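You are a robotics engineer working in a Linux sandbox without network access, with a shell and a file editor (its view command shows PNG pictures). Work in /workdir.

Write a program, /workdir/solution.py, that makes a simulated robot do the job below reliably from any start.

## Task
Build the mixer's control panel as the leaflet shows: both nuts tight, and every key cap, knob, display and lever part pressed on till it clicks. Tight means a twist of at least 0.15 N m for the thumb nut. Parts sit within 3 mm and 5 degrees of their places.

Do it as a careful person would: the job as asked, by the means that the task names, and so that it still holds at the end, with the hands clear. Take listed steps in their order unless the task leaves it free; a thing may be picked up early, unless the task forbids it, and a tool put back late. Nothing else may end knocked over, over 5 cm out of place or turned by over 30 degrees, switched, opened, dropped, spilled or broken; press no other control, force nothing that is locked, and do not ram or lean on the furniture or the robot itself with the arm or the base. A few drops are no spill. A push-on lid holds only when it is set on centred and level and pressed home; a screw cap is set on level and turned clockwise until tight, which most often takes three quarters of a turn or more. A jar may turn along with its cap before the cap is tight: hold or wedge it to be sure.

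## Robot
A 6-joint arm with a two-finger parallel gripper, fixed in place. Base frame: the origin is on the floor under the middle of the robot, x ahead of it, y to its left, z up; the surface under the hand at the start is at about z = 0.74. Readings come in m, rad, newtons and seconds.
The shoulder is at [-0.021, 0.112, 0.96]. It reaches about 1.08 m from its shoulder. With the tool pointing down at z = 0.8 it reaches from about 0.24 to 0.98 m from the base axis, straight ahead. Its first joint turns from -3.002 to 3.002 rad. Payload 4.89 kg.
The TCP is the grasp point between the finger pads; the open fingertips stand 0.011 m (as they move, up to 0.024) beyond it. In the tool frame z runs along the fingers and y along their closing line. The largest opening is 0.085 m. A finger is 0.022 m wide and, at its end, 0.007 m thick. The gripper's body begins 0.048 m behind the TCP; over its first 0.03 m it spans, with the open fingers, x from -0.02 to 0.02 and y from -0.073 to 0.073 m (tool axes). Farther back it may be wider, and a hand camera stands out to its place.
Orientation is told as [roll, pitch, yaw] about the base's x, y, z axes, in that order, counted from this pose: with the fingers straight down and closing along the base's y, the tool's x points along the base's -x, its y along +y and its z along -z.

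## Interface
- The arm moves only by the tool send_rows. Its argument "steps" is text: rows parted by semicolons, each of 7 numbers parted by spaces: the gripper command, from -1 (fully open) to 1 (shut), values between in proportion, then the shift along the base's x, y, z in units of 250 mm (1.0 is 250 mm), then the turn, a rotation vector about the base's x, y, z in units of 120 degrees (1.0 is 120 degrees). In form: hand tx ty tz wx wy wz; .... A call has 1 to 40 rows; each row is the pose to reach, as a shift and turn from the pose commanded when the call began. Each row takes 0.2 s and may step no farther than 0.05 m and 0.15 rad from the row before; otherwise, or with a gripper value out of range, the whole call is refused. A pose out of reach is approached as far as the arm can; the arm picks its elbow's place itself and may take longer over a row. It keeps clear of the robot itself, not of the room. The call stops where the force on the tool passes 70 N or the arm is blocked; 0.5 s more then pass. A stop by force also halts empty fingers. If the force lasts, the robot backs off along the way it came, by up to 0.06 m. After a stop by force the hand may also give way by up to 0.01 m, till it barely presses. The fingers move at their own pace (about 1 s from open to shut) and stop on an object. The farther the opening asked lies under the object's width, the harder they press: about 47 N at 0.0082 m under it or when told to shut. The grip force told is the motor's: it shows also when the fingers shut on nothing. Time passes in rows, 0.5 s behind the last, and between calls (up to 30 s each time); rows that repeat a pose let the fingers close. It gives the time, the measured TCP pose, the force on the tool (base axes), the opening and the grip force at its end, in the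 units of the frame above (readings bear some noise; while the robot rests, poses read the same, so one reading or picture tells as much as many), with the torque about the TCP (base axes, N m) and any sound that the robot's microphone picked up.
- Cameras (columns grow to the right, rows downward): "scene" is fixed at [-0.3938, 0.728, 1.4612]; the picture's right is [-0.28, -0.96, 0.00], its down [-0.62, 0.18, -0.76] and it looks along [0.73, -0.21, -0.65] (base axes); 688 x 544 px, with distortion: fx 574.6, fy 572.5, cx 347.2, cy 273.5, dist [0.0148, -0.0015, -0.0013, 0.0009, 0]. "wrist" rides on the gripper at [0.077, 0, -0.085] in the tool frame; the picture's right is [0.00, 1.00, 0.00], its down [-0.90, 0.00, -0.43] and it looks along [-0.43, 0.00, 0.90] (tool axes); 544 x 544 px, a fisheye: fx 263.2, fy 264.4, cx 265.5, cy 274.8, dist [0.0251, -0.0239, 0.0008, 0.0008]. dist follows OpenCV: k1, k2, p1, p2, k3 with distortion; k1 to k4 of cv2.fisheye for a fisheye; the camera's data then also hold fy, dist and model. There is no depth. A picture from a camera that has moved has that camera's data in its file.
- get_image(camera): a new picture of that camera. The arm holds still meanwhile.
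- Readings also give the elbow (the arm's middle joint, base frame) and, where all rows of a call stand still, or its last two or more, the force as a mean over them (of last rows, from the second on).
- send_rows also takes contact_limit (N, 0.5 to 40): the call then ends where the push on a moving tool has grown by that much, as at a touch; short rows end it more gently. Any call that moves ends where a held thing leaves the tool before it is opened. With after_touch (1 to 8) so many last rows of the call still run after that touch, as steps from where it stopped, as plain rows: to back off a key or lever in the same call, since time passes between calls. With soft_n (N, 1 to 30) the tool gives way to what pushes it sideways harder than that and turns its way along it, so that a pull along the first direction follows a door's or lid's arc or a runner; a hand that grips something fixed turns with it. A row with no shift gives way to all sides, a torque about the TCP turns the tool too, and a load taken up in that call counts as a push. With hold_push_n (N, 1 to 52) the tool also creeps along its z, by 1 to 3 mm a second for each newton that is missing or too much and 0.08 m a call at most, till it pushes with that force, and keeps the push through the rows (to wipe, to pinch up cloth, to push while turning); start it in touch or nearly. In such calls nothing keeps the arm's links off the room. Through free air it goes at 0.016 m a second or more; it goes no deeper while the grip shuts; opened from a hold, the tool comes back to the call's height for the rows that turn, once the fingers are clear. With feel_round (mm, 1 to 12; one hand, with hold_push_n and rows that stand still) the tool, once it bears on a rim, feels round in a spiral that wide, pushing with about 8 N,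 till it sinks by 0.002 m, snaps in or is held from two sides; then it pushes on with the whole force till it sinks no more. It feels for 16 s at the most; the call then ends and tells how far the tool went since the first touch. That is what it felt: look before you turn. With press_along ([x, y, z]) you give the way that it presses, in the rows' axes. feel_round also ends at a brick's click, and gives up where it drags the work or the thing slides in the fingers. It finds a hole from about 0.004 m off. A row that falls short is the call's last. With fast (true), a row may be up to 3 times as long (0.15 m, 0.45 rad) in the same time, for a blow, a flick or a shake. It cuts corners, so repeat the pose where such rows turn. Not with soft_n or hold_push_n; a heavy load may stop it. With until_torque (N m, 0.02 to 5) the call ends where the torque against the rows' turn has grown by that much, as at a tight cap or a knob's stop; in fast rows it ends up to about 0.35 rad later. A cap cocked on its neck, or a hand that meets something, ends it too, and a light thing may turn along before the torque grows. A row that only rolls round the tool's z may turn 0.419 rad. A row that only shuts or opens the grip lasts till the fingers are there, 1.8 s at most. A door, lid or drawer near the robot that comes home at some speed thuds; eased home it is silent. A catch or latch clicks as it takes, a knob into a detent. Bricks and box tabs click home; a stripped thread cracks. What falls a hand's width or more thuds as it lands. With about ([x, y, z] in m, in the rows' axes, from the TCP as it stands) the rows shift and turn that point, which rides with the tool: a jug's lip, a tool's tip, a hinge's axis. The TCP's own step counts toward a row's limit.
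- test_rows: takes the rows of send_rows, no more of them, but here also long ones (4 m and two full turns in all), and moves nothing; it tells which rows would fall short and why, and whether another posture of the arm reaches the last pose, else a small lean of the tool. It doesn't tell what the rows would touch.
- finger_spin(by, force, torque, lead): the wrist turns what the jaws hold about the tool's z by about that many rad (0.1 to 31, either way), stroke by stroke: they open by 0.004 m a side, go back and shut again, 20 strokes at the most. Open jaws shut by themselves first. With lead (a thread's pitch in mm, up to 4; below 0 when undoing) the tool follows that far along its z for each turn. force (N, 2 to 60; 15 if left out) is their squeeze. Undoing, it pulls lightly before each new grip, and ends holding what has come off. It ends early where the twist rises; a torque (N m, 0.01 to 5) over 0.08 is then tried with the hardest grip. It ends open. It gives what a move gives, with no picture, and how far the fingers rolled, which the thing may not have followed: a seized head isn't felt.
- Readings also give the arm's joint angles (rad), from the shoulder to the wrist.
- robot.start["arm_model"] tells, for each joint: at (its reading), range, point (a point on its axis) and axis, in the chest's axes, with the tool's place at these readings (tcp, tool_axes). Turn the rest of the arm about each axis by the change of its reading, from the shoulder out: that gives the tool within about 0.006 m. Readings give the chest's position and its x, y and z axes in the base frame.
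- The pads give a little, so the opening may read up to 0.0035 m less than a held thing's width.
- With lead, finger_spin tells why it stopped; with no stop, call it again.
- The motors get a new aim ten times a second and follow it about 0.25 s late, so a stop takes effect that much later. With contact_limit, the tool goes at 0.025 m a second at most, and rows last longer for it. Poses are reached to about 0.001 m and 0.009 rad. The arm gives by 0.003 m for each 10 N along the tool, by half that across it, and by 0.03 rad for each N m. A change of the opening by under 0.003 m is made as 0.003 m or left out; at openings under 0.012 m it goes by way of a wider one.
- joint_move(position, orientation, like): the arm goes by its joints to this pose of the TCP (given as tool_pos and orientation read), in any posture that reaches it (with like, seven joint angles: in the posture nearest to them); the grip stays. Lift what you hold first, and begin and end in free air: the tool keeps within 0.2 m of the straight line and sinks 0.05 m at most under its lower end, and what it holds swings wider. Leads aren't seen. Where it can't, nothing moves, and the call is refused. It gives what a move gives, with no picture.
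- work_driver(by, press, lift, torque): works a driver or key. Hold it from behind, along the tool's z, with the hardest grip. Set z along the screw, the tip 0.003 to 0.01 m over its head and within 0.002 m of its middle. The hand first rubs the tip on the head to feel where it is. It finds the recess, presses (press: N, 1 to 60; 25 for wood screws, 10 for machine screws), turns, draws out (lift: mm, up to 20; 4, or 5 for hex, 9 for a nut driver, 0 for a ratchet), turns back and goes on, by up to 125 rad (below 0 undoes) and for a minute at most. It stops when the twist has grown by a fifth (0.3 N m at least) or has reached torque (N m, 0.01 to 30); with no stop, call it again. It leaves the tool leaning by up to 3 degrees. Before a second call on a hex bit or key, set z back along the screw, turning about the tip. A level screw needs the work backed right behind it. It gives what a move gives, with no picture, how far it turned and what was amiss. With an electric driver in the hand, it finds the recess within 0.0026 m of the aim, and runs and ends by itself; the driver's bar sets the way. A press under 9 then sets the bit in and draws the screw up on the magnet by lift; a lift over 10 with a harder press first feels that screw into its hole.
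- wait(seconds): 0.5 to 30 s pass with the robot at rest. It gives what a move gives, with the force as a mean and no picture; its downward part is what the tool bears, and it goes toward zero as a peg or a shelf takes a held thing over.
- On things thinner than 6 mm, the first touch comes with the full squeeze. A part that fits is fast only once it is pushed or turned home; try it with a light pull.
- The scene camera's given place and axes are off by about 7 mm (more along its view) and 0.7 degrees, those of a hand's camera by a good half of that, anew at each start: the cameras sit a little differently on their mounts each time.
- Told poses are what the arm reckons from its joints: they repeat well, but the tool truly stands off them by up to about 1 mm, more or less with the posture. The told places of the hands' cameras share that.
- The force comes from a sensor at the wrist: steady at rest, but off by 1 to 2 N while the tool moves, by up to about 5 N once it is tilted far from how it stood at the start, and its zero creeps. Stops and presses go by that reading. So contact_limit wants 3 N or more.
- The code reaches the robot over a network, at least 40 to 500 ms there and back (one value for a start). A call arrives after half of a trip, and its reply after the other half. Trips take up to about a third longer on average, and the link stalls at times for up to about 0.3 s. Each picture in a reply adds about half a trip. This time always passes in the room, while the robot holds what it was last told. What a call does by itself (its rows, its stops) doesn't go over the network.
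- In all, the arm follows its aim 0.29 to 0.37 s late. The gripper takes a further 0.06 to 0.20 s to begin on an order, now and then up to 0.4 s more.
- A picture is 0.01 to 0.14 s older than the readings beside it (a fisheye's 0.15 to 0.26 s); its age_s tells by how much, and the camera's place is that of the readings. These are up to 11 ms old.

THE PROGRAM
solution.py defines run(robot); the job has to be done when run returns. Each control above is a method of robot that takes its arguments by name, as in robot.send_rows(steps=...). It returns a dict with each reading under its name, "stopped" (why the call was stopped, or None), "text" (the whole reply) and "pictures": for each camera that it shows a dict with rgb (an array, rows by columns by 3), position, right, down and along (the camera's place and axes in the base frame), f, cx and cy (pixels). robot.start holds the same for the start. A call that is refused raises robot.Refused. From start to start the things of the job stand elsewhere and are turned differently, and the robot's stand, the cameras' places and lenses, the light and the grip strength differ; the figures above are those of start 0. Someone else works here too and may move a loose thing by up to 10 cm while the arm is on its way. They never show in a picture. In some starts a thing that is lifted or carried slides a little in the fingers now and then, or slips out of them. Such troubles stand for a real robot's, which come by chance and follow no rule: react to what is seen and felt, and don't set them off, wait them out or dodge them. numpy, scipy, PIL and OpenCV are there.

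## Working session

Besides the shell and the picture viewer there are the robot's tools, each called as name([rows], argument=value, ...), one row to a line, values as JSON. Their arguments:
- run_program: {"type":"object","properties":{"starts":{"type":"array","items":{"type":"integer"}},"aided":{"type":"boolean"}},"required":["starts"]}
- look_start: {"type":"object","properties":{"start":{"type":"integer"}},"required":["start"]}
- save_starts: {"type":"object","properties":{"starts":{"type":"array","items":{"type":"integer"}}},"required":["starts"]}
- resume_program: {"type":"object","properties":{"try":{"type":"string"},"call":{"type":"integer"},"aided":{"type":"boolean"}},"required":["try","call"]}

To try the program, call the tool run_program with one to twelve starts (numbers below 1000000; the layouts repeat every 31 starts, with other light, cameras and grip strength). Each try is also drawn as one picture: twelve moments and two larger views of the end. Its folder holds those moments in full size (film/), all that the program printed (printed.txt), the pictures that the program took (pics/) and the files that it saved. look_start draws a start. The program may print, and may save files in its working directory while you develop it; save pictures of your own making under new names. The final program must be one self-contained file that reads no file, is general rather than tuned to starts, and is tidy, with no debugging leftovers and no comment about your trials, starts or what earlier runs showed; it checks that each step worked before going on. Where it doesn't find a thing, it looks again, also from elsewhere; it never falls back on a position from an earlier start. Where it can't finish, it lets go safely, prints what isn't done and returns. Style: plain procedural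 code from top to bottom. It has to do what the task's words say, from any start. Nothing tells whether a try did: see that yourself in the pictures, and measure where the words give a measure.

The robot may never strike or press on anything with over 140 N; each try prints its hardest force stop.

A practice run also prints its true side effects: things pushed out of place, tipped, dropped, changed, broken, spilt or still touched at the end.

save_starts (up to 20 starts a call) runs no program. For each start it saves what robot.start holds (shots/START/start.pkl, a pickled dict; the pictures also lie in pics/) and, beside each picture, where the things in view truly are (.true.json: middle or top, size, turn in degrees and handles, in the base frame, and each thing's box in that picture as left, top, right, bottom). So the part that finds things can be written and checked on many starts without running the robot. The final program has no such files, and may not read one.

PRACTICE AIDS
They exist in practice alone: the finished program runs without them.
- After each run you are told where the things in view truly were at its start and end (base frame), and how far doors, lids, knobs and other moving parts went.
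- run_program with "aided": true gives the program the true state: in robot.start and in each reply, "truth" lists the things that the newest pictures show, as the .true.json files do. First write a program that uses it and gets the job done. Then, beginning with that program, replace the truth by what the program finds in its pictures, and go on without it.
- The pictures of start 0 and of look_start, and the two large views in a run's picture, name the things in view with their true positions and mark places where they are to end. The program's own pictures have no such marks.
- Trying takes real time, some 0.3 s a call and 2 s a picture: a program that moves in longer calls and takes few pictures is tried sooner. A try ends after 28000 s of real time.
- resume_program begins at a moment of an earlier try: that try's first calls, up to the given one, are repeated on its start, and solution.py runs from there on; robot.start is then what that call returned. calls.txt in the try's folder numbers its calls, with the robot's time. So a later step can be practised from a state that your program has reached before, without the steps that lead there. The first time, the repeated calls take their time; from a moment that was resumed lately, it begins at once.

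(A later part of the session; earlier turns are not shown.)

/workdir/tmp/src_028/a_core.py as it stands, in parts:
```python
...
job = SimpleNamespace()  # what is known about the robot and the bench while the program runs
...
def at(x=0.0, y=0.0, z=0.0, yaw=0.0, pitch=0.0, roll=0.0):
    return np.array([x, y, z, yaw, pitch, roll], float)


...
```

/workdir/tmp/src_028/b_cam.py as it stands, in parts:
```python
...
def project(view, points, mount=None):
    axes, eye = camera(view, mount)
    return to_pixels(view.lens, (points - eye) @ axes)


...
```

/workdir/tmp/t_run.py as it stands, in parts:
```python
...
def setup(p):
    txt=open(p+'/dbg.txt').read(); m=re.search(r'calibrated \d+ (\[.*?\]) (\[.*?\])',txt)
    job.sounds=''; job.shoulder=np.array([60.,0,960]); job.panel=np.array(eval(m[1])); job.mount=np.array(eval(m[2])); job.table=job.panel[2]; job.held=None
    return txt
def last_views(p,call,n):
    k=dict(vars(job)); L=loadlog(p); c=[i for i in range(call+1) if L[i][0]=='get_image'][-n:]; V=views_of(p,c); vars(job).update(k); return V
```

```bash
cd /workdir; cut -c1-170 runs/028_start104/dbg.txt | awk '{print NR": "$0}' | sed -n '1,14p;150,340p' | cut -c1-150 | head -220
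```

```text
1: [14] search [0.88, 555.04, 547.7, 741.21, -52.52] [0.44, 551.51, 546.83, 743.16, 127.72]
2: [14] search [0.91, 614.88, 658.41, 741.21, -44.93] [0.25, 440.01, 520.08, 741.21, -65.91]
3: [14] search [0.96, 613.85, 823.07, 741.21, -46.55] [0.5, 560.23, 977.31, 741.21, -67.28]
4: [14] search [0.88, 339.52, 915.06, 741.21, 144.09] [0.48, 339.07, 915.56, 741.21, -35.61]
5: [14] survey [555.04, 547.7, 741.21, -52.52, -0.0, 0.0] [3.94, 2.67, -3.57, -0.25, -0.08, 0.16] yellow759,586 green702,647 green388,479 white751,481
6: [24] calibrated 12 [555.51, 547.19, 739.49, -52.59, -0.0, 0.0] [3.61, 0.96, -1.64, -0.37, 0.01, 0.21] 0.92
7: [26] follow [-0.84, 0.16, 0.13] 0.98
8: [30] follow [0.0, 0.26, -0.04] 0.94
9: [33] follow [0.75, -0.12, 0.02] 0.95
10: [37] took plate [0.43, -0.32, 0.3, -0.06, -0.41, 0.0] 8.6
11: [39] plate in hand [-6.29, 129.48, -42.01, -89.5, 1.21, 24.26] 1.0
12: [42] plate in hand [-8.53, 128.16, -47.43, -88.05, 3.66, 24.39] 0.99
13: [43] follow [-0.04, -0.26, -0.17] 0.88
14: [45] plate in hand [-8.47, 128.16, -47.61, -88.05, 3.63, 24.36] 0.98
150: [335] examine green 1 [412.0, 548.72, 739.49, 13.55, -0.0, 0.0] green0 1.00 1.00 |
151: [339] took green [0.5, 0.28, 0.3, -0.03, 0.17, 0.4] 20.2
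152: [342] follow [-0.11, 1.2, 0.36] 0.88
153: [344] follow [0.14, -0.76, -0.3] 0.83
154: [344] in hand [np.float64(0.2), np.float64(0.2)] 1.0 1.0 20.2
155: [345] touch [0.15, 0.63, 5.2, 0.23, 0.0, -0.11] [0.3, -0.1, -0.3] []
156: [346] felt [-0.25, 0.53, 0.2, 0.34, 0.11, 0.52] [0.6, -0.1, 0.5] ['snap'] stopped in row 5: it sank and bears again, or is held from two sides; t
157: [352] follow [-0.14, -0.31, -0.07] 0.91
158: [352] SEATED green [-0.34, -0.21, 0.06, 0.44] 0.99 ['snap']
159: [354] examine green 1 [746.27, 226.68, 739.49, 99.92, -0.0, 0.0] green0 0.95 0.95 |
160: [358] took green [0.23, 0.22, -0.2, -0.01, 0.4, 0.4] 20.2
161: [361] follow [-0.05, -0.2, -0.1] 0.79
162: [363] follow [0.09, 0.09, 0.01] 0.79
163: [363] in hand [np.float64(0.4), np.float64(0.4)] 1.0 1.0 20.2
164: [364] touch [0.39, 0.3, 1.5, 0.27, -0.23, 0.0] [0.8, -0.4, 0.5] []
165: [365] push 16 [476.1, 584.1, 803.9, 123.07, -0.23, 0.11] [-4.8, -4.1, 15.2] ['snap']
166: [372] follow [-0.01, -0.15, 0.11] 0.88
167: [372] SEATED green [0.34, 0.13, 1.51, 0.99] 1.0 ['snap']
168: [374] examine green 1 [703.46, 648.9, 739.49, 86.89, -0.0, 0.0] green0 1.00 1.00 |
169: [378] took green [-0.42, 0.02, 0.34, 0.33, -0.2, 0.11] 20.5
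170: [383] put down green 0 [657.51, 618.63, 739.49, 46.0, 0.0, 0.0] [-0.01, -0.37, 0.0, 0.17, -0.03, -0.11]
171: [387] examine green 1 [657.57, 617.68, 739.49, 46.53, -0.0, 0.0] green0 0.95 0.95 |
172: [391] took green [0.33, 0.12, 0.7, -0.12, -0.0, 0.23] 20.2
173: [394] follow [0.04, -0.1, -0.08] 0.84
174: [396] follow [0.09, 0.09, -0.1] 0.8
175: [396] in hand [np.float64(0.1), np.float64(0.1)] 0.92 0.92 20.2
176: [397] touch [-0.18, -0.1, 1.5, 0.05, -0.06, -0.0] [1.1, -0.3, 0.2] []
177: [398] push 16 [491.3, 560.2, 805.1, 122.78, -0.06, -0.11] [-2.0, -3.2, 15.0] ['snap']
178: [405] follow [-0.19, 0.05, 0.21] 0.9
179: [405] SEATED green [0.42, 0.23, 1.65, 1.34] 1.0 ['snap']
180: [407] examine green 1 [949.12, 560.78, 739.49, 172.21, -0.0, 0.0] green0 1.00 1.00 |
181: [411] took green [0.3, -0.03, 0.13, 0.01, -0.17, 0.0] 26.3
182: [416] put down green 0 [804.88, 430.0, 739.49, 30.0, 0.0, 0.0] [-0.33, 0.15, 0.0, 0.15, -0.12, -0.09]
183: [428] examine green 5 [804.35, 429.49, 739.49, 96.09, -0.0, 0.0] green0 0.85 0.85 | green2 0.81 0.71 | green1 0.58 0.51 |
184: [432] took green [0.65, 0.21, -0.5, -0.08, -0.17, -0.17] 20.2
185: [435] follow [0.05, -0.03, 0.01] 0.69
186: [437] follow [0.07, 0.07, 0.02] 0.7
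187: [437] in hand [np.float64(0.7), np.float64(0.7)] 1.0 1.0 20.2
188: [438] touch [0.35, 0.06, 1.5, 0.22, 0.11, 0.23] [0.5, -0.2, -0.3] []
189: [439] push 16 [506.6, 536.9, 803.7, 123.3, -0.0, -0.11] [0.1, -2.5, 16.0] ['snap']
190: [446] follow [0.03, -0.19, -0.08] 0.89
191: [446] SEATED green [0.23, 0.3, 1.36, 0.8] 0.95 ['snap']
192: [448] examine blue 1 [610.36, 675.9, 739.49, 16.92, -0.0, 0.0] blue0 1.00 1.00 |
193: [452] took blue [0.44, 0.1, 0.4, 0.27, 0.4, -0.11] 20.2
194: [455] follow [-0.12, 0.29, 0.05] 0.84
195: [457] follow [0.06, 0.04, -0.05] 0.79
196: [457] in hand [np.float64(0.1), np.float64(0.1)] 0.79 0.79 20.2
197: [458] touch [-0.04, 0.05, 1.3, 0.12, 0.23, 0.11] [0.8, 0.2, 0.6] []
198: [459] push 16 [571.5, 517.3, 804.5, 123.01, 0.23, 0.0] [-3.5, -3.0, 16.3] ['snap']
199: [466] follow [-0.13, -0.12, 0.02] 0.91
200: [466] SEATED blue [0.48, 0.0, -0.11, 0.46] 0.97 ['snap']
201: [468] examine white 1 [752.81, 481.97, 739.49, 97.61, -0.0, 0.0] white0 0.95 0.95 |
202: [472] took white [-0.21, 0.03, 0.4, -0.39, 0.0, 0.29] 20.2
203: [475] follow [0.1, -0.21, 0.14] 0.81
204: [477] follow [0.09, 0.09, -0.05] 0.81
205: [477] in hand [np.float64(0.1), np.float64(0.1)] 0.96 0.96 20.2
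206: [478] touch [-0.04, 0.24, 1.5, 0.01, -0.29, 0.11] [0.6, -0.1, 0.5] []
207: [479] push 16 [527.0, 505.6, 804.7, 123.01, -0.0, 0.23] [-3.3, -0.9, 17.2] ['snap']
208: [486] follow [-0.08, 0.17, -0.06] 0.91
209: [486] SEATED white [-0.2, -0.17, 1.79, 0.22] 0.97 ['snap']
210: [488] examine yellow 1 [762.57, 589.5, 739.49, -177.57, -0.0, 0.0] yellow0 0.92 0.92 |
211: [492] took yellow [-0.45, -0.29, 0.14, -0.39, 0.03, -0.23] 20.2
212: [497] put down yellow 0 [718.9, 552.8, 739.49, 40.0, 0.0, 0.0] [0.14, -0.05, 0.1, -0.1, -0.08, 0.23]
213: [501] examine yellow 1 [718.93, 552.97, 739.49, 41.3, -0.0, 0.0] yellow0 1.00 1.00 |
214: [505] took yellow [-0.43, -0.07, 0.5, 0.29, -0.06, 0.23] 20.2
215: [508] follow [-0.33, -0.14, -0.06] 0.86
216: [510] follow [0.1, 0.0, -0.0] 0.82
217: [510] in hand [np.float64(0.1), np.float64(0.1)] 0.96 0.96 20.2
218: [511] touch [0.75, 0.43, 1.2, -0.03, -0.11, 0.23] [0.8, -0.8, 0.2] []
219: [512] push 16 [543.2, 480.2, 804.4, 122.84, 0.0, 0.11] [-3.0, -1.0, 17.0] ['snap']
220: [519] follow [0.43, -0.06, 0.03] 0.91
221: [519] SEATED yellow [0.14, 0.43, 1.48, -0.07] 0.8 ['snap']
222: [521] examine yellow 1 [129.53, 751.31, 739.49, 162.92, -0.0, 0.0] yellow0 0.66 0.66 |
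223: [523] examine yellow 1 [498.86, 793.38, 739.49, 110.47, -0.0, 0.0] yellow0 0.63 0.63 |
224: [525] examine grip 1 [541.27, 305.78, 741.21, 57.89, -0.0, 0.0] grip0 0.56 0.56 |
225: [527] examine display 1 [562.7, 288.96, 739.49, 150.0, -0.0, 0.0] display0 1.00 1.00 |
226: [529] examine stem 1 [621.25, 333.63, 739.49, -109.42, -0.0, 0.0] stem1 0.81 0.81 | stem1 0.63 0.63 |
227: [531] examine grip 1 [682.04, 273.35, 739.49, 148.69, -0.0, 0.0] grip0 0.84 0.84 |
228: [545] search [0.87, 556.31, 554.7, 739.49, -57.05] [0.54, 494.24, 540.41, 739.49, 123.12]
229: [545] survey [556.31, 554.7, 739.49, -57.05, -0.0, 0.0] [3.61, 0.96, -1.64, -0.37, 0.01, 0.21] stem620,334 display562,288 grip681,272 knob502,792
230: [555] examine knob 5 [129.4, 751.41, 739.49, 90.0, -0.0, 0.0] knob0 1.00 1.00 | knob2 1.00 0.88 | stem1 0.35 0.60 |
231: [559] took knob [0.2, 0.19, 0.2, -0.1, -0.23, -0.17] 18.7
232: [562] follow [-0.48, 0.03, -0.12] 0.77
233: [564] follow [-0.01, 0.13, -0.04] 0.75
234: [564] in hand [np.float64(0.6), np.float64(0.6)] 0.89 0.89 18.7
235: [565] touch [0.22, 0.53, 1.8, 0.11, -0.29, 0.11] [0.4, -0.3, 0.6] []
236: [566] push 16 [612.6, 554.1, 805.3, 122.9, -0.4, -0.17] [-1.0, -2.2, 16.8] []
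237: [567] push 24 [612.4, 553.6, 804.2, 122.9, -0.4, -0.06] [-2.6, -4.7, 23.4] ['snap']
238: [574] follow [-0.03, -0.01, 0.14] 0.84
239: [574] SEATED knob [0.35, 0.33, 1.0, -1.4] 0.99 ['snap']
240: [576] examine yellow 1 [501.3, 793.22, 739.49, 136.33, -0.0, 0.0] yellow0 0.61 0.61 |
241: [586] examine display 5 [562.72, 288.83, 739.49, 149.95, -0.0, 0.0] display0 0.98 0.98 | grip0 0.46 0.46 | stem1 0.51 0.42 |
242: [596] examine stem 5 [618.42, 325.69, 739.49, 71.28, -0.0, 0.0] stem1 0.53 0.49 | stem1 0.52 0.40 | grip0 0.39 0.39 |
243: [606] examine knob 5 [666.75, 282.82, 739.49, -29.42, -0.0, 0.0] knob1 0.63 0.51 | knob0 0.45 0.45 | knob1 0.45 0.32 |
244: [611] took knob [-0.06, 0.51, 0.5, -0.24, -0.13, -0.22] 20.2
245: [616] put down knob 0 [707.23, 315.63, 739.49, -124.0, 0.0, 0.0] [0.29, 0.28, 2.13, -0.26, 0.11, -0.09]
246: [629] examine knob 5 [707.47, 314.61, 739.49, -124.0, -0.0, 0.0] knob2 0.44 0.69 | stem1 0.36 0.61 | grip0 0.42 0.42 |
247: [640] examine knob 5 [707.42, 314.86, 739.49, 90.0, -0.0, 0.0] knob2 0.49 0.74 | stem1 0.40 0.65 | knob0 0.33 0.33 |
248: [653] examine knob 5 [707.43, 314.42, 739.49, 90.0, -0.0, 0.0] knob2 0.53 0.78 | knob0 0.34 0.34 | grip0 0.35 0.35 |
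249: [657] took knob [-0.23, 0.14, 0.63, -0.02, -0.52, -0.09] 20.2
250: [662] put down knob 1 [725.21, 324.39, 739.49, 146.0, 0.0, 0.0] [0.15, -0.47, 2.4, -0.03, -0.13, 0.09]
251: [674] examine knob 5 [737.85, 315.57, 739.49, 145.86, -0.0, 0.0] grip0 0.61 0.61 | knob0 0.51 0.51 | knob1 0.63 0.50 |
252: [684] examine knob 5 [588.54, 273.96, 739.49, 150.06, -0.0, 0.0] display0 0.50 0.50 | stem1 0.49 0.44 | knob2 0.44 0.35 |
253: [695] examine knob 5 [593.62, 278.2, 739.49, 90.0, -0.0, 0.0] knob2 0.35 0.60 | display0 0.50 0.50 | stem1 0.48 0.48 |
254: [706] examine knob 5 [593.74, 278.59, 739.49, 90.0, -0.0, 0.0] knob2 0.43 0.57 | display0 0.48 0.48 | knob1 0.43 0.30 |
255: [716] examine nut 5 [625.65, 350.51, 739.49, 69.1, -0.0, 0.0] grip0 0.47 0.47 | knob0 0.46 0.46 | knob2 0.49 0.38 |
256: [731] search [0.89, 556.51, 554.77, 739.49, -57.02] [0.44, 547.06, 552.73, 739.49, 119.44]
257: [731] survey [556.51, 554.77, 739.49, -57.02, -0.0, 0.0] [3.61, 0.96, -1.64, -0.37, 0.01, 0.21] stem562,288 knob501,791 stem621,334 nut623,358 kn
258: [741] examine knob 5 [588.3, 274.0, 739.49, 150.02, -0.0, 0.0] display0 0.51 0.51 | knob0 0.33 0.33 | knob2 0.39 0.32 |
259: [743] examine yellow 1 [501.45, 793.21, 739.49, 136.71, -0.0, 0.0] yellow0 0.79 0.79 |
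260: [753] examine nut 5 [554.82, 293.36, 739.49, 149.92, -0.0, 0.0] display0 0.71 0.71 | stem1 0.54 0.44 | stem1 0.50 0.37 |
261: [763] examine knob 5 [582.5, 277.36, 739.49, 149.88, -0.0, 0.0] display0 0.55 0.55 | knob0 0.28 0.28 | stem1 0.43 0.30 |
262: [773] examine nut 5 [552.13, 294.83, 739.49, 149.95, -0.0, 0.0] display0 0.67 0.67 | stem1 0.49 0.50 | stem1 0.49 0.36 |
263: [783] examine nut 5 [580.65, 278.49, 739.49, 149.89, -0.0, 0.0] display0 0.57 0.57 | knob1 0.46 0.33 | knob1 0.44 0.31 |
264: [793] examine nut 5 [550.18, 295.85, 739.49, 149.98, -0.0, 0.0] display0 0.64 0.64 | stem1 0.40 0.55 | stem1 0.45 0.33 |
265: [803] examine nut 5 [580.0, 278.92, 739.49, 149.88, -0.0, 0.0] display0 0.58 0.58 | knob1 0.43 0.33 | stem1 0.44 0.31 |
266: [813] examine nut 5 [551.03, 295.46, 739.49, 149.98, -0.0, 0.0] display0 0.65 0.65 | stem1 0.44 0.32 | stem1 0.40 0.28 |
267: [823] examine nut 5 [580.12, 278.73, 739.49, 149.95, -0.0, 0.0] display0 0.59 0.59 | grip0 0.39 0.39 | stem1 0.46 0.33 |
268: [833] examine nut 5 [549.7, 296.2, 739.49, 150.0, -0.0, 0.0] display0 0.62 0.62 | stem1 0.47 0.35 | stem1 0.43 0.33 |
269: [843] examine nut 5 [579.74, 279.09, 739.49, 149.79, -0.0, 0.0] display0 0.58 0.58 | knob1 0.48 0.38 | stem1 0.44 0.32 |
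270: [853] examine nut 5 [550.11, 296.01, 739.49, 149.97, -0.0, 0.0] display0 0.63 0.63 | stem1 0.46 0.41 | grip0 0.33 0.33 |
271: [863] examine nut 5 [580.09, 278.96, 739.49, 149.96, -0.0, 0.0] display0 0.56 0.56 | knob1 0.45 0.34 | knob1 0.45 0.32 |
272: [873] examine nut 5 [550.26, 296.02, 739.49, 150.01, -0.0, 0.0] display0 0.63 0.63 | stem1 0.48 0.46 | grip0 0.33 0.33 |
273: [883] examine nut 5 [580.14, 278.87, 739.49, 149.91, -0.0, 0.0] display0 0.54 0.54 | stem1 0.46 0.33 | stem1 0.43 0.31 |
274: [893] examine nut 5 [548.01, 297.13, 739.49, 149.93, -0.0, 0.0] display0 0.61 0.61 | stem1 0.42 0.39 | stem1 0.47 0.35 |
275: [903] examine nut 5 [578.72, 279.56, 739.49, 149.9, -0.0, 0.0] display0 0.59 0.59 | stem1 0.46 0.41 | stem1 0.53 0.40 |
276: [913] examine nut 5 [550.43, 295.9, 739.49, 149.92, -0.0, 0.0] display0 0.65 0.65 | stem1 0.45 0.33 | stem1 0.45 0.32 |
277: [923] examine nut 5 [580.63, 278.57, 739.49, 149.91, -0.0, 0.0] display0 0.58 0.58 | stem1 0.42 0.30 | stem1 0.40 0.28 |
278: [946] examine nut 5 [550.52, 295.83, 739.49, 149.98, -0.0, 0.0] display0 0.63 0.63 | knob1 0.45 0.35 | stem1 0.46 0.34 |
279: [956] examine nut 5 [579.49, 279.11, 739.49, 149.82, -0.0, 0.0] display0 0.54 0.54 | stem1 0.46 0.34 | knob1 0.44 0.33 |
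280: [966] examine nut 5 [550.71, 295.71, 739.49, 149.95, -0.0, 0.0] display0 0.65 0.65 | stem1 0.52 0.40 | stem1 0.46 0.34 |
281: [976] examine nut 5 [579.7, 279.03, 739.49, 149.89, -0.0, 0.0] display0 0.58 0.58 | knob1 0.47 0.36 | stem1 0.44 0.32 |
282: [986] examine nut 5 [548.07, 297.25, 739.49, 149.89, -0.0, 0.0] display0 0.62 0.62 | stem1 0.44 0.44 | stem1 0.45 0.33 |
283: [996] examine nut 5 [578.41, 279.74, 739.49, 149.86, -0.0, 0.0] display0 0.59 0.59 | stem1 0.50 0.37 | knob1 0.46 0.33 |
284: [1006] examine nut 5 [546.84, 297.91, 739.49, 149.93, -0.0, 0.0] display0 0.59 0.59 | stem1 0.43 0.41 | stem1 0.44 0.32 |
285: [1016] examine nut 5 [574.09, 274.71, 739.49, 140.73, -0.0, 0.0] stem1 0.52 0.65 | display0 0.61 0.61 | knob1 0.46 0.35 |
286: [1026] examine stem 5 [621.42, 334.36, 739.49, -108.0, -0.0, 0.0] stem1 0.69 0.94 | grip0 0.51 0.51 | stem1 0.51 0.39 |
287: [1036] examine grip 5 [571.66, 283.64, 739.49, 149.91, -0.0, 0.0] display0 0.71 0.71 | stem1 0.47 0.37 | stem1 0.46 0.34 |
288: [1046] examine nut 5 [542.69, 311.17, 739.49, 54.12, -0.0, 0.0] stem1 0.38 0.63 | display0 0.57 0.57 | knob0 0.32 0.32 |
289: [1056] examine white 5 [724.79, 325.09, 739.49, -35.11, -0.0, 0.0] knob1 0.52 0.41 | knob0 0.40 0.40 | grip0 0.36 0.36 |
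290: [1061] took knob [0.23, -0.28, 0.1, 0.03, 0.22, 0.13] 20.2
291: [1066] put down knob 0 [727.67, 269.72, 739.49, 22.0, 0.0, 0.0] [0.74, 0.05, 1.09, 0.05, 0.51, 0.09]
292: [1078] examine knob 5 [736.12, 282.17, 739.49, 56.88, -0.0, 0.0] stem1 0.36 0.61 | knob2 0.47 0.38 | knob0 0.29 0.29 |
293: [1089] examine knob 5 [732.58, 283.9, 739.49, 66.83, -0.0, 0.0] stem1 0.38 0.62 | knob2 0.57 0.49 | knob0 0.36 0.36 |
294: [1101] examine knob 5 [727.29, 269.07, 739.49, 95.19, -0.0, 0.0] knob2 0.55 0.80 | knob0 0.36 0.36 | knob1 0.34 0.34 |
295: [1106] took knob [0.39, 0.01, 0.2, 0.02, -0.07, -0.0] 27.4
296: [1111] put down knob 2 [736.12, 300.99, 739.49, 84.0, 0.0, 0.0] [-0.13, 0.06, 0.2, 0.23, -0.01, 0.09]
297: [1123] examine knob 5 [743.5, 313.12, 739.49, 59.87, -0.0, 0.0] stem1 0.36 0.61 | knob2 0.49 0.41 | knob0 0.32 0.32 |
298: [1134] examine knob 5 [739.54, 317.04, 739.49, 79.23, -0.0, 0.0] stem1 0.37 0.62 | knob2 0.54 0.47 | knob0 0.37 0.37 |
299: [1146] examine knob 5 [736.17, 300.6, 739.49, 96.71, -0.0, 0.0] knob2 0.54 0.79 | stem1 0.35 0.55 | knob0 0.35 0.35 |
300: [1151] took knob [0.46, 0.41, 0.2, -0.01, 0.1, -0.0] 27.7
301: [1156] put down knob 2 [743.18, 333.16, 739.49, 86.0, 0.0, 0.0] [-0.31, -0.16, 0.1, 0.24, -0.01, 0.09]
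302: [1168] examine knob 5 [757.01, 327.17, 739.49, -22.99, -0.0, 0.0] stem1 0.37 0.62 | knob2 0.49 0.39 | knob0 0.29 0.29 |
303: [1179] examine knob 5 [745.96, 349.09, 739.49, 75.76, -0.0, 0.0] stem1 0.34 0.59 | knob2 0.55 0.50 | knob0 0.35 0.35 |
304: [1190] examine knob 5 [742.98, 333.12, 739.49, 113.96, -0.0, 0.0] knob2 0.63 0.55 | stem1 0.37 0.58 | knob1 0.35 0.46 |
305: [1195] took knob [0.32, -0.17, 0.5, 0.2, -0.19, 0.22] 20.2
306: [1200] put down knob 1 [717.85, 292.85, 739.49, 54.0, 0.0, 0.0] [0.38, -0.3, 2.7, -0.04, -0.0, 0.09]
307: [1212] examine knob 5 [717.71, 292.0, 739.49, 53.52, -0.0, 0.0] knob1 0.62 0.49 | knob0 0.49 0.49 | knob1 0.61 0.49 |
308: [1217] took knob [0.31, 0.05, 0.13, 0.06, -0.12, -0.19] 18.7
309: [1221] TROUBLE a move fell short: out of reach
310: [1226] put down knob 0 [754.39, 309.12, 739.49, 144.0, 0.0, 0.0] [0.59, -0.46, 35.87, -0.5, -0.41, 0.0]
311: [1232] follow [-0.35, -0.06, -0.04] 0.91
312: [1232] newcomer 0 False False
313: [1242] examine knob 5 [757.24, 307.14, 739.49, 144.0, -0.0, 0.0] knob2 0.52 0.77 | stem1 0.34 0.59 | knob0 0.37 0.37 |
314: [1246] took knob [0.29, -0.2, -0.1, 0.22, -0.07, 0.3] 20.5
315: [1248] TROUBLE a move fell short: stopped in row 17: the held thing left the tool; the commanded pose is now the measured one
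316: [1253] LOST knob [727.19, 269.15, 830.17, 67.65, -103.29, 0.28] stem621,334 knob613,302 grip601,282 grip719,325 grip713,302
317: [1257] follow [0.08, -0.15, 0.01] 0.91
318: [1257] newcomer 0 False False
319: [1267] examine knob 5 [614.91, 312.8, 739.49, 90.0, -0.0, 0.0] knob2 0.44 0.34 | grip0 0.40 0.40 | knob1 0.40 0.31 |
320: [1278] examine knob 5 [615.71, 311.45, 739.49, 90.0, -0.0, 0.0] knob2 0.49 0.42 | stem1 0.50 0.40 | knob0 0.32 0.32 |
321: [1289] examine knob 5 [619.1, 315.71, 739.49, -15.67, -0.0, 0.0] knob1 0.45 0.38 | stem1 0.50 0.42 | grip0 0.35 0.35 |
322: [1299] examine grip 5 [712.56, 301.36, 739.49, 88.97, -0.0, 0.0] grip0 0.71 0.71 | stem1 0.40 0.38 | display0 0.35 0.35 |
323: [1310] examine grip 5 [593.77, 283.28, 739.49, 66.25, -0.0, 0.0] stem1 0.48 0.73 | display0 0.56 0.56 | stem1 0.48 0.35 |
324: [1324] search [0.88, 556.52, 554.79, 739.49, -57.02] [0.48, 549.48, 549.13, 739.49, 119.98]
325: [1324] survey [556.52, 554.79, 739.49, -57.02, -0.0, 0.0] [3.61, 0.96, -1.64, -0.37, 0.01, 0.21] knob501,790 stem624,333 display562,288 nut539,30
326: [1334] examine knob 5 [613.01, 312.51, 739.49, 90.0, -0.0, 0.0] knob2 0.46 0.35 | grip0 0.40 0.40 | knob0 0.34 0.34 |
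327: [1336] examine yellow 1 [501.38, 793.44, 739.49, 137.55, -0.0, 0.0] yellow0 0.71 0.71 |
328: [1347] examine knob 5 [613.72, 316.81, 739.49, 90.0, -0.0, 0.0] knob2 0.46 0.41 | knob0 0.35 0.35 | grip0 0.41 0.41 |
329: [1358] examine knob 5 [617.09, 315.01, 739.49, -103.24, -0.0, 0.0] stem1 0.55 0.45 | grip0 0.42 0.42 | knob0 0.35 0.35 |
330: [1368] examine grip 5 [712.82, 301.39, 739.49, 88.85, -0.0, 0.0] grip0 0.71 0.71 | stem1 0.36 0.61 | display0 0.37 0.37 |
331: [1378] examine stem 5 [621.56, 334.19, 739.49, -108.52, -0.0, 0.0] stem1 0.67 0.92 | grip0 0.51 0.51 | knob2 0.52 0.40 |
332: [1388] examine grip 5 [565.62, 287.26, 739.49, 149.92, -0.0, 0.0] display0 0.74 0.74 | stem1 0.48 0.39 | knob1 0.44 0.34 |
333: [1411] examine grip 5 [709.83, 300.25, 739.49, -86.8, -0.0, 0.0] stem1 0.34 0.57 | grip0 0.47 0.47 | knob0 0.41 0.41 |
334: [1425] search [0.89, 556.55, 554.83, 739.49, -57.02] [0.45, 549.7, 549.07, 739.49, 119.84]
335: [1425] survey [556.55, 554.83, 739.49, -57.02, -0.0, 0.0] [3.61, 0.96, -1.64, -0.37, 0.01, 0.21] knob501,790 display562,288 grip712,300 stem622,3
336: [1427] examine yellow 1 [502.02, 793.15, 739.49, 73.34, -0.0, 0.0] yellow0 0.66 0.66 |
337: [1438] examine grip 5 [712.65, 301.38, 739.49, 88.84, -0.0, 0.0] grip0 0.72 0.72 | stem1 0.42 0.54 | display0 0.36 0.36 |
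338: [1448] examine grip 5 [710.23, 300.33, 739.49, -85.8, -0.0, 0.0] stem1 0.36 0.54 | grip0 0.48 0.48 | knob0 0.41 0.41 |
339: [1458] examine stem 5 [621.61, 334.87, 739.49, -108.71, -0.0, 0.0] stem1 0.67 0.92 | grip0 0.52 0.52 | knob2 0.55 0.45 |
340: [1468] examine display 5 [562.68, 288.78, 739.49, 149.94, -0.0, 0.0] display0 0.96 0.96 | grip0 0.47 0.47 | stem1 0.48 0.37 |
```

```bash
cd /workdir; cat tmp/t_run.py; cat dev/o.sh; cat src/b_cam.py src/c_fit.py
```

```text
import re
def setup(p):
    txt=open(p+'/dbg.txt').read(); m=re.search(r'calibrated \d+ (\[.*?\]) (\[.*?\])',txt)
    job.sounds=''; job.shoulder=np.array([60.,0,960]); job.panel=np.array(eval(m[1])); job.mount=np.array(eval(m[2])); job.table=job.panel[2]; job.held=None
    return txt
def last_views(p,call,n):
    k=dict(vars(job)); L=loadlog(p); c=[i for i in range(call+1) if L[i][0]=='get_image'][-n:]; V=views_of(p,c); vars(job).update(k); return V
cd /workdir; cat src/*.py dev/off.py dev/an.py - > tmp/_o$$.py; python3 tmp/_o$$.py; rm tmp/_o$$.py


# ------------------------------------------------------------------ the wrist camera

CAMERA_AT = np.array([77.0, 0.0, -85.0])
CAMERA_AXES = turn([0, -25.4, 0]) @ turn([0, 0, 90])


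def reach_of_tips(opening):
    """How far the fingertips stand beyond the TCP."""
    return np.interp(opening, [0, 10, 20, 30, 45, 60, 85], [23.7, 24.2, 24.1, 23.5, 21.5, 18.9, 11])


def hand_solids(opening):
    """The gripper's outline in the tool's axes, drawn a little too large."""
    gap, tip = opening / 2 - 1.5, reach_of_tips(opening) + 2
    solids = [solid(0, 0, -100, -45, 46, 130).corners]
    for side in (1, -1):
        finger = (gap, tip), (gap + 11, tip), (gap, tip - 42), (gap + 18, tip - 42)
        link = (gap - 4, tip - 40), (gap + 18, tip - 40), (0, -55), (64, -55), (gap / 2 + 45, -40)
        solids.append(np.array([[x, side * y, z] for x in (-13, 13) for y, z in finger]))
        solids.append(np.array([[x, side * y, z] for x in (-20, 20) for y, z in link]))
    return solids


def to_pixels(lens, rays):
    """Where the fisheye shows rays that are given in its axes."""
    across = np.hypot(rays[..., 0], rays[..., 1]) + 1e-9
    angle = np.arctan2(across, rays[..., 2])
    scale = angle * np.polyval([*lens[:3:-1], 1], angle**2) / across
    return rays[..., :2] * scale[..., None] * lens[:2] + lens[2:4]


def clear_pixels(lens, shape, opening):
    """Where a picture shows the room rather than the gripper or the lens's dark rim."""
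    mask = np.zeros(shape, np.uint8)
    cv2.circle(mask, (int(lens[2]), int(lens[3])), int(lens[0]), 1, -1)
    mask[:4] = mask[-4:] = mask[:, :4] = mask[:, -4:] = 0
    for corners in hand_solids(opening):
        points = np.linspace(corners[:, None], corners[None], 6).reshape(-1, 3)
        outline = cv2.convexHull(to_pixels(lens, (points - CAMERA_AT) @ CAMERA_AXES).astype(np.int32))
        cv2.fillConvexPoly(mask, outline, 0)
    return mask


def shoot():
    """A view: a new picture with its lens, the hand's pose and the pixels that show the room."""
    picture = job.robot.get_image(camera="wrist")["pictures"]["wrist"]
    lens = np.array([picture["f"], picture["fy"], picture["cx"], picture["cy"], *picture["dist"]])
    told = np.stack([picture["right"], picture["down"], picture["along"]], 1) @ CAMERA_AXES.T
    axes = Rotation.from_matrix([told, frame(job.pose) @ DOWN]).mean().as_matrix()
    image = picture["rgb"].astype(np.float32)
    return SimpleNamespace(image=image, lens=lens, axes=axes, pose=job.pose.copy(),
                           clear=clear_pixels(lens, image.shape[:2], job.width))


def camera(view, mount=None):
    """The camera's axes and position, corrected for how it sits on its mount."""
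    mount = job.mount if mount is None else mount
    return view.axes @ turn(mount[3:]) @ CAMERA_AXES, view.pose[:3] + view.axes @ (CAMERA_AT + mount[:3])


def project(view, points, mount=None):
    axes, eye = camera(view, mount)
    return to_pixels(view.lens, (points - eye) @ axes)


def lookup(image, pixels, method=cv2.INTER_LINEAR):
    pixels = pixels.astype(np.float32)
    return cv2.remap(image, pixels[..., 0], pixels[..., 1], method)


def level_grid(centre, half, step, height):
    ticks = np.arange(-round(half / step), round(half / step) + 1) * step
    x, y = np.meshgrid(centre[0] + ticks, centre[1] + ticks)
    return np.dstack([x, y, np.full_like(x, height)])


def flatten(view, grid):
    """The picture laid onto a grid of points, and how finely it shows each of them (0 where hidden)."""
    pixels = project(view, grid)
    rays = camera(view)[1] - grid
    fineness = lookup(view.clear, pixels, cv2.INTER_NEAREST) * view.lens[0] * np.abs(rays[..., 2]) / (rays**2).sum(-1)
    return lookup(view.image, pixels, cv2.INTER_CUBIC), fineness.astype(np.float32)


# ------------------------------------------------------------------ matching shapes to pictures


def along_edges(corners, pairs):
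    """Points along some edges of a solid, with the direction of the edge at each."""
    points, ways = [np.empty((0, 3))], [np.empty((0, 3))]
    for a, b in pairs:
        length = np.linalg.norm(corners[b] - corners[a])
        count, spare = int(np.clip(length / 2.5, 1, 40)), 1 / length if length > 5 else 0
        shares = spare + (np.arange(count) + 0.5) / count * (1 - 2 * spare)
        points.append(corners[a] + np.outer(shares, corners[b] - corners[a]))
        ways.append(np.tile((corners[b] - corners[a]) / length, (count, 1)))
    return np.vstack(points), np.vstack(ways)


def chosen_edges(s, eye):
    """The edges of a solid that are looked for from this eye, as pairs of corners."""
    count = len(s.corners) // 2
    ring, axis = np.arange(count), s.corners[count] - s.corners[0]
    after = np.roll(ring, -1)
    sides = 1 * ((np.cross(s.corners[after] - s.corners[ring], axis) * (eye - s.corners[ring])).sum(1) > 0)
    foot, head = axis @ (eye - s.corners[0]) < 0, axis @ (eye - s.corners[count]) > 0
    pairs = np.vstack([np.c_[ring, after], np.c_[after, after + count], np.c_[ring, after] + count])
    faces = np.r_[sides + foot, (sides + sides[after]) % (3 if count == 4 else 2), sides + head]
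    top = head & (pairs[:, 0] >= count)
    choice = {"outline": faces == 1, "all": faces > 0, "top": top, "mouth": top,
              "far": top & (faces == 1), "hole": top & (faces == 2)}
    return pairs[choice[s.edges]]


def behind(eye, points, corners):
    """Which points the box round these corners hides from the eye."""
    rays = points - eye + 1e-9
    first, last = (corners.min(0) + 0.4 - eye) / rays, (corners.max(0) - 0.4 - eye) / rays
    enter, leave = np.minimum(first, last).max(1), np.maximum(first, last).min(1)
    return (enter < leave) & (enter < 1) & (leave > 0) & (np.ptp(corners, axis=0).min() > 0.8)


def visible_edges(view, solids, place):
    """Points on a shape's edges that this picture shows: in the shape's axes, as pixels, and their normals."""
    eye = to_local(place, camera(view)[1])
    rows = [np.empty((0, 11))]
    for index, s in enumerate(solids):
        if s.edges:
            points, ways = along_edges(s.corners, chosen_edges(s, eye))
            middle = s.corners[0 if s.edges in ("outline", "all") else len(s.corners) // 2:].mean(0)
            rows.append(np.c_[points, ways, (middle - points) / 20, np.tile([s.shade, index], (len(points), 1))])
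    rows = np.vstack(rows)
    for index, s in enumerate(solids):
        if s.edges != "hole":
            rows = rows[(rows[:, 10] == index) | ~behind(eye, rows[:, :3], s.corners)]
    pixels, ahead, inside = (project(view, to_base(place, rows[:, :3] + shift))
                             for shift in (0, rows[:, 3:6] / 10, rows[:, 6:9]))
    normals = (ahead - pixels) @ [[0, 1], [-1, 0]]
    normals /= np.linalg.norm(normals, axis=1, keepdims=True) + 1e-12
    normals *= np.sign(((pixels - inside) * normals).sum(1, keepdims=True))
    column, row = np.clip(pixels, 0, np.array(view.clear.shape[::-1]) - 1).astype(int).T
    seen = view.clear[row, column] > 0
    return rows[seen, :3], pixels[seen], normals[seen], rows[seen, 9]


def nearest_edges(view, pixels, normals, shades, reach):
    """How far along each normal the picture has an edge of the right sense, and how strong it is."""
    if not len(pixels):
        return np.zeros(0), np.zeros(0)
    steps = np.arange(-reach - 1, reach + 1.1, 0.5)
    line, across = pixels[:, None] + steps[:, None] * normals[:, None], (normals @ [[0, 1], [-1, 0]])[:, None]
    profile = np.mean([lookup(view.image, line + k * across, cv2.INTER_CUBIC) for k in (-1, 0, 1)], axis=0)
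    profile = 255 * (np.maximum(profile, 0) / 255) ** 1.4
    slope = profile[:, 2:] - profile[:, :-2]
    strength = np.linalg.norm(slope, axis=2) * (slope.sum(2) * shades[:, None] <= 0)
    before, here, after = strength[:, :-2], strength[:, 1:-1], strength[:, 2:]
    peaks = here * (here >= before) * (here > after)
    best = np.arange(len(pixels)), (peaks * np.exp(-((steps[2:-2] / reach) ** 2))).argmax(1)
    finer = (before - after)[best] / np.minimum((before - 2 * here + after)[best], -1e-6) / 4
    return steps[2:-2][best[1]] + np.clip(finer, -0.5, 0.5), peaks[best]


def support(views, solids, place):
    """The share of a shape's visible edge points that lie on edges in the pictures; 0 where too few show."""
    hits = []
    for view in views:
        offsets, strengths = nearest_edges(view, *visible_edges(view, solids, place)[1:], 2.5)
        hits += list((np.abs(offsets) < 1.2) & (strengths > 5))
    return np.sum(hits) / max(len(hits), 10)


def evidence(views, mouth, place):
    """How clearly a mouth shows dark in the face round it: up to 1, 0 where unseen, and below 0 where absent."""
    foot, rim = np.split(to_base(place, mouth.corners), 2)
    middle, normal = rim.mean(0), (rim - foot)[0] / np.linalg.norm((rim - foot)[0])
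    rim = np.linspace(rim, np.roll(rim, 1, 0), 6, endpoint=False).reshape(-1, 3) - middle
    rings = np.stack([0.35 * rim, 0.6 * rim, 0.8 * rim, rim + 2.3 * rim / np.linalg.norm(rim, axis=1, keepdims=True)])
    terms, depths = np.dstack([rings, np.ones(rings.shape[:2])]), []
    for view in views:
        ray, pixels = camera(view)[1] - middle, project(view, middle + rings)
        if normal @ ray > 0.2 * np.linalg.norm(ray) and lookup(view.clear, pixels, cv2.INTER_NEAREST).all():
            light = np.log(lookup(cv2.GaussianBlur(view.image, (0, 0), 0.5), pixels).mean(2) + 8)
            darkness = terms @ np.linalg.lstsq(terms[-1], light[-1], rcond=1e-6)[0] - light
            depths.append(np.percentile(darkness[:-1], 85) - np.percentile(darkness[-1], 85))
    return np.interp(max(depths), [0, 0.26, 0.41], [-0.5, 0, 1]) if depths else 0


def fit(views, solids, place, spread, reaches=(4, 2.5, 2), mount_spread=at()):
    """Moves a shape, and the camera on its mount, within about the given spreads till the edges match."""
    spread = np.r_[spread, mount_spread]
    free, mount = np.diag(spread)[spread > 0], job.mount
    values, start = np.zeros(len(free)), place

    def misses(trial):
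        change = trial @ free
        there = compose(start, change[:6])
        errors = [((project(view, to_base(there, points), mount + change[6:]) - pixels) * normals).sum(1) * weights
                  for view, points, pixels, normals, weights in matches]
        errors = np.concatenate(errors)
        return np.r_[np.sign(errors) * reach / 5 * np.sqrt(np.log1p((5 * errors / reach) ** 2)), trial / 2]

    for reach in reaches:
        matches = []
        for view in views:
            points, pixels, normals, shades = visible_edges(view, solids, place)
            offsets, strengths = nearest_edges(view, pixels, normals, shades, reach)
            weights = np.minimum(strengths / 25, 1) * (strengths > 4)
            matches.append((view, points, pixels + offsets[:, None] * normals, normals, weights))
        values = least_squares(misses, values, max_nfev=12).x
        place, job.mount = compose(start, (values @ free)[:6]), mount + (values @ free)[6:]
    return place


def edge_field(image):
    """The direction of the edge at each pixel, as a doubled angle; about 1 long at a clear edge."""
    dx, dy = cv2.Sobel(image, -1, 1, 0) / 8, cv2.Sobel(image, -1, 0, 1) / 8
    field = np.dstack([(dx * dx - dy * dy).mean(2), (2 * dx * dy).mean(2)])
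    return field / (np.linalg.norm(field, axis=2, keepdims=True) + 16)


def doubled(normals):
    return np.stack([normals[..., 0] ** 2 - normals[..., 1] ** 2, 2 * normals[..., 0] * normals[..., 1]], -1)


def scan(views, solids, places, span, step=1.0):
    """The best match among these places, each also shifted up to span along its own x and y."""
    shifts = np.array(list(product(*(np.arange(-round(s / step), round(s / step) + 1) * step for s in span))))
    fields = [cv2.GaussianBlur(edge_field(view.image), (0, 0), 0.8) * view.clear[..., None] for view in views]
    best = -np.inf, places[0]
    for place in places:
        total, count = -0.001 * np.linalg.norm(shifts, axis=1), 10
        for view, field in zip(views, fields):
            points, pixels, normals, _ = visible_edges(view, solids, place)
            if len(points):
                slopes = [project(view, to_base(place, points + unit)) - pixels for unit in np.eye(3)[:2]]
                found = lookup(field, pixels[:, None] + np.einsum("sk,knp->nsp", shifts, slopes))
                total, count = total + np.einsum("nsp,np->s", found, doubled(normals)), count + len(points)
        if total.max() / count > best[0]:
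            best = total.max() / count, compose(place, at(*shifts[total.argmax()]))
    return best[1]


def sweep(views, solids, centre, span, yaws, step=3.0):
    """Searches widely for a large flat shape by its level top edges; gives the best place for each yaw."""
    tops = [s.corners[len(s.corners) // 2:] for s in solids if s.edges]
    edges = np.vstack([np.hstack(along_edges(top, pairwise([*range(len(top)), 0]))) for top in tops])
    edges = edges[np.abs(edges[:, 5]) < 0.01]
    levels = np.round(edges[:, 2])
    radius = int(max(np.hypot(*s.corners[:, :2].T).max() for s in solids) / step) + 2
    margin = round(span / step)
    scores = np.zeros((len(yaws), 2 * margin + 1, 2 * margin + 1), np.float32)
    for height in set(levels):
        rows, grid = edges[levels == height], level_grid(centre, (margin + radius) * step, step, centre[2] + height)
        field, weight = 0, 0.05
        for view in views:
            image, fineness = flatten(view, grid)
            fineness = cv2.erode(fineness, np.ones((3, 3)))[..., None] ** 2
            field, weight = field + edge_field(image) * fineness, weight + fineness
        field = cv2.GaussianBlur(field / weight, (0, 0), 0.7)
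        for score, yaw in zip(scores, yaws):
            points, normals = rows[:, :3] @ frame(at(yaw=yaw)).T, rows[:, 3:] @ frame(at(yaw=yaw + 90)).T
            stencil = np.zeros((2 * radius + 1, 2 * radius + 1, 2), np.float32)
            np.add.at(stencil, tuple(np.round(points[:, 1::-1] / step + radius).astype(int).T), doubled(normals))
            score += cv2.matchTemplate(field, stencil, cv2.TM_CCORR)
    spots = [np.unravel_index(score.argmax(), score.shape) for score in scores]
    places = [centre + at((x - margin) * step, (y - margin) * step, 0, yaw) for (y, x), yaw in zip(spots, yaws)]
    return [places[i] for i in np.argsort(-scores.max((1, 2)))]
```

```bash
cd /workdir; cat dev/off.py dev/an.py; (cat tmp/t_run.py; cat <<'E'
p='runs/028_start104'; setup(p)
job.panel=at(556.31, 554.7, 739.49, -57.05)
ims=[]
for call,pl in ((521,(129.5,751.3)),(523,(501,793)),(576,(501,793)),(743,(501,793)),(1336,(501,793)),(1427,(501,793))):
    v=last_views(p,call,1)[0]
    px=project(v,np.array([[*pl,748.]]))[0].astype(int)
    c=v.image[max(px[1]-45,0):px[1]+45,max(px[0]-45,0):px[0]+45]
    ims.append(cv2.resize(c,(360,360),interpolation=cv2.INTER_CUBIC))
im=np.vstack([np.hstack(ims[:3]),np.hstack(ims[3:])])
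cv2.imwrite('tmp/a.png',np.clip(im,0,255).astype(np.uint8)[...,::-1])
E
) | dev/o.sh
```

```text
"""offline helpers: exec after the src files"""
import pickle, glob, json, time
def loadlog(path):
    L=pickle.load(open(path+'/log.pkl','rb'))
    return L
def unpack(r):
    r=dict(r); r['pictures']={k:{**v,'rgb':cv2.imdecode(v['rgb'],1)} for k,v in r['pictures'].items()}; return r
def views_of(path,which=None):
    L=loadlog(path); out=[]
    job.sounds=''; job.mount=np.zeros(6); job.table=740.; job.shoulder=np.array([60.,0,960])
    for i,(name,kw,r) in enumerate(L):
        if name=='get_image':
            if kw['camera']!='wrist' or (which is not None and i not in which): continue
            job.robot=SimpleNamespace(get_image=lambda camera:unpack(r),log=L[:i+1]); v=shoot(); v.call=i; v.width=job.width; v.told=r['pictures']['wrist']; out.append(v)
        elif 'tool_pos' in r: note(r)
    return out
def truth(path):
    s=int(path.split('start')[-1])%31; th={}
    for c in ('scene','wrist'):
        for t in json.load(open(f'/workdir/shots/{s}/pics/000_{c}.true.json'))['things']: th[(t['name'],tuple(t['centre']))]=t
    return [(t['name'],np.array(t['centre'])*1000,t['yaw']) for t in th.values()]
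def grid(ims,c):
    ims=list(ims); h=max(i.shape[0] for i in ims); w=max(i.shape[1] for i in ims)
    ims=[np.pad(i,((0,h-i.shape[0]),(0,w-i.shape[1]),(0,0))) for i in ims]
    while len(ims)%c: ims.append(np.zeros_like(ims[0]))
    return np.vstack([np.hstack(ims[i:i+c]) for i in range(0,len(ims),c)])
def show(im,name='a'): cv2.imwrite(f'/workdir/tmp/{name}.png',np.clip(im,0,255).astype('u1')[:,:,::-1])
def dbg(*a): print(' '.join(str(np.round(x, 2).tolist()) if isinstance(x, (np.ndarray, float, np.floating)) else str(x) for x in a))
def overlay(v,solids,place,half=40,n=300,centre=None):
    axes,eye=camera(v); c=to_base(place,[0,0,8]) if centre is None else np.array(centre,float); d=c-eye; D=np.linalg.norm(d); d=d/D
    r=-(axes[:,0]-d*(axes[:,0]@d)); r/=np.linalg.norm(r); dn=np.cross(d,r)
    X,Y=np.meshgrid(np.linspace(-half,half,n),np.linspace(-half,half,n))
    im=np.clip(lookup(v.image,project(v,c+X[...,None]*r+Y[...,None]*dn),cv2.INTER_CUBIC),0,255).astype('u1')
    W=to_base(place,visible_edges(v,solids,place)[0])-eye; W=W/(W@d)[:,None]*D
    for x,y in zip(W@r,W@dn): cv2.circle(im,(int((x/half+1)/2*(n-1)*16),int((y/half+1)/2*(n-1)*16)),14,(255,0,255),-1,cv2.LINE_AA,4)
    return im
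def oldviews(path):
    out=[]; job.sounds=''; job.table=740.; job.shoulder=np.array([60.,0,960])
    for r in pickle.load(open(path+'/log.pkl','rb')):
        if 'wrist' not in r['pictures']: continue
        note(r['pose']); job.robot=SimpleNamespace(get_image=lambda camera:r); v=shoot(); v.tag=r['tag']; v.target=r['target']*1000; v.width=job.width; v.told=r['pictures']['wrist']; out.append(v)
    return out
def calibrated(p,n=7):
    V=views_of(p)[:n]; t=[t for t in truth(p) if 'chassis' in t[0]][0]; S=SHAPES['chassis']
    f=fit(V,S,at(*t[1][:2],740,t[2]),at(9,9,0,3),(6,4)); job.panel=fit(V,S,f,at(9,9,3,3),(5,3,2),at(4,4,4,.5,.5,.5)); return V
def surveyed(p):
    V=calibrated(p); job.plate_on=False; job.held=None; job.fitted=[]; job.table=job.panel[2]
    import os
    f='/workdir/tmp/cache_'+p.split('/')[-1]+'.pkl'
    if not os.path.exists(f):
        t=[t for t in truth(p) if 'plate' in t[0]][0]; S=SHAPES['leaflet']
        P=sweep(V,S,at(680,720,740),330,np.arange(-90,1,2.),4.)
        pickle.dump((at(*t[1][:2],740,t[2]),fit(V,S,scan(V,S,[P[0]],(60,4),2.),at(10,10,0,2),(4,2))),open(f,'wb'))
    job.plate,job.leaflet=pickle.load(open(f,'rb')); return V
def goal_of(p0,kw,k=-1):
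    row=np.array(kw['steps'].split(';')[k].split(),float)
    return place_of(p0[:3]+row[1:4]*250,turn(row[4:]*120)@frame(p0))
def trace(path,a,b):
    L=loadlog(path); job.sounds=''; job.shoulder=np.array([60.,0,960]); note(L[0][2])
    for i,(n,kw,r) in enumerate(L[:b]):
        if 'tool_pos' not in r: continue
        p0=job.pose.copy(); note(r)
        if i>=a:
            g=goal_of(p0,kw) if n=='send_rows' else p0
            print(i,n[:4],len(kw.get('steps','').split(';')),g.round().astype(int).tolist(),'->',job.pose.round().astype(int).tolist(),np.degrees(r['joint angles']).round().astype(int).tolist(),round(job.width,1),r.get('heard') or '',(r.get('stopped') or '')[:60])
class Halt(BaseException): pass
def replay(path,upto,src=None):
    """runs the try's own program on its recorded replies; returns its namespace just before call upto"""
    L=loadlog(path); text=open(src or path+'/solution.py').read().split('# ---- development only')[0]; ns={'dbg':lambda *a:None}; exec(text,ns); k=[0]
    def answer(**kw):
        k[0]+=1
        if k[0]>=upto: raise Halt
        r=L[k[0]][2]; return unpack(r) if r.get('pictures') else r
    rb=SimpleNamespace(start=unpack(L[0][2]),Refused=KeyError,send_rows=answer,get_image=answer,finger_spin=answer,wait=answer)
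    try: ns['run'](rb)
    except Halt: pass
    return ns
def adopt(ns):
    vars(job).update(vars(ns['job']))
def save_state(path,upto):
    import os
    f='/workdir/tmp/state_%s_%d.pkl'%(path.split('/')[-1],upto)
    if not os.path.exists(f):
        j=dict(vars(replay(path,upto)['job'])); j.pop('robot'); j.pop('reply'); pickle.dump(j,open(f,'wb'))
    vars(job).update(pickle.load(open(f,'rb')))
def one_view(path,call):
    keep=dict(vars(job)); v=views_of(path,[call])[0]; vars(job).update(keep); return v
```

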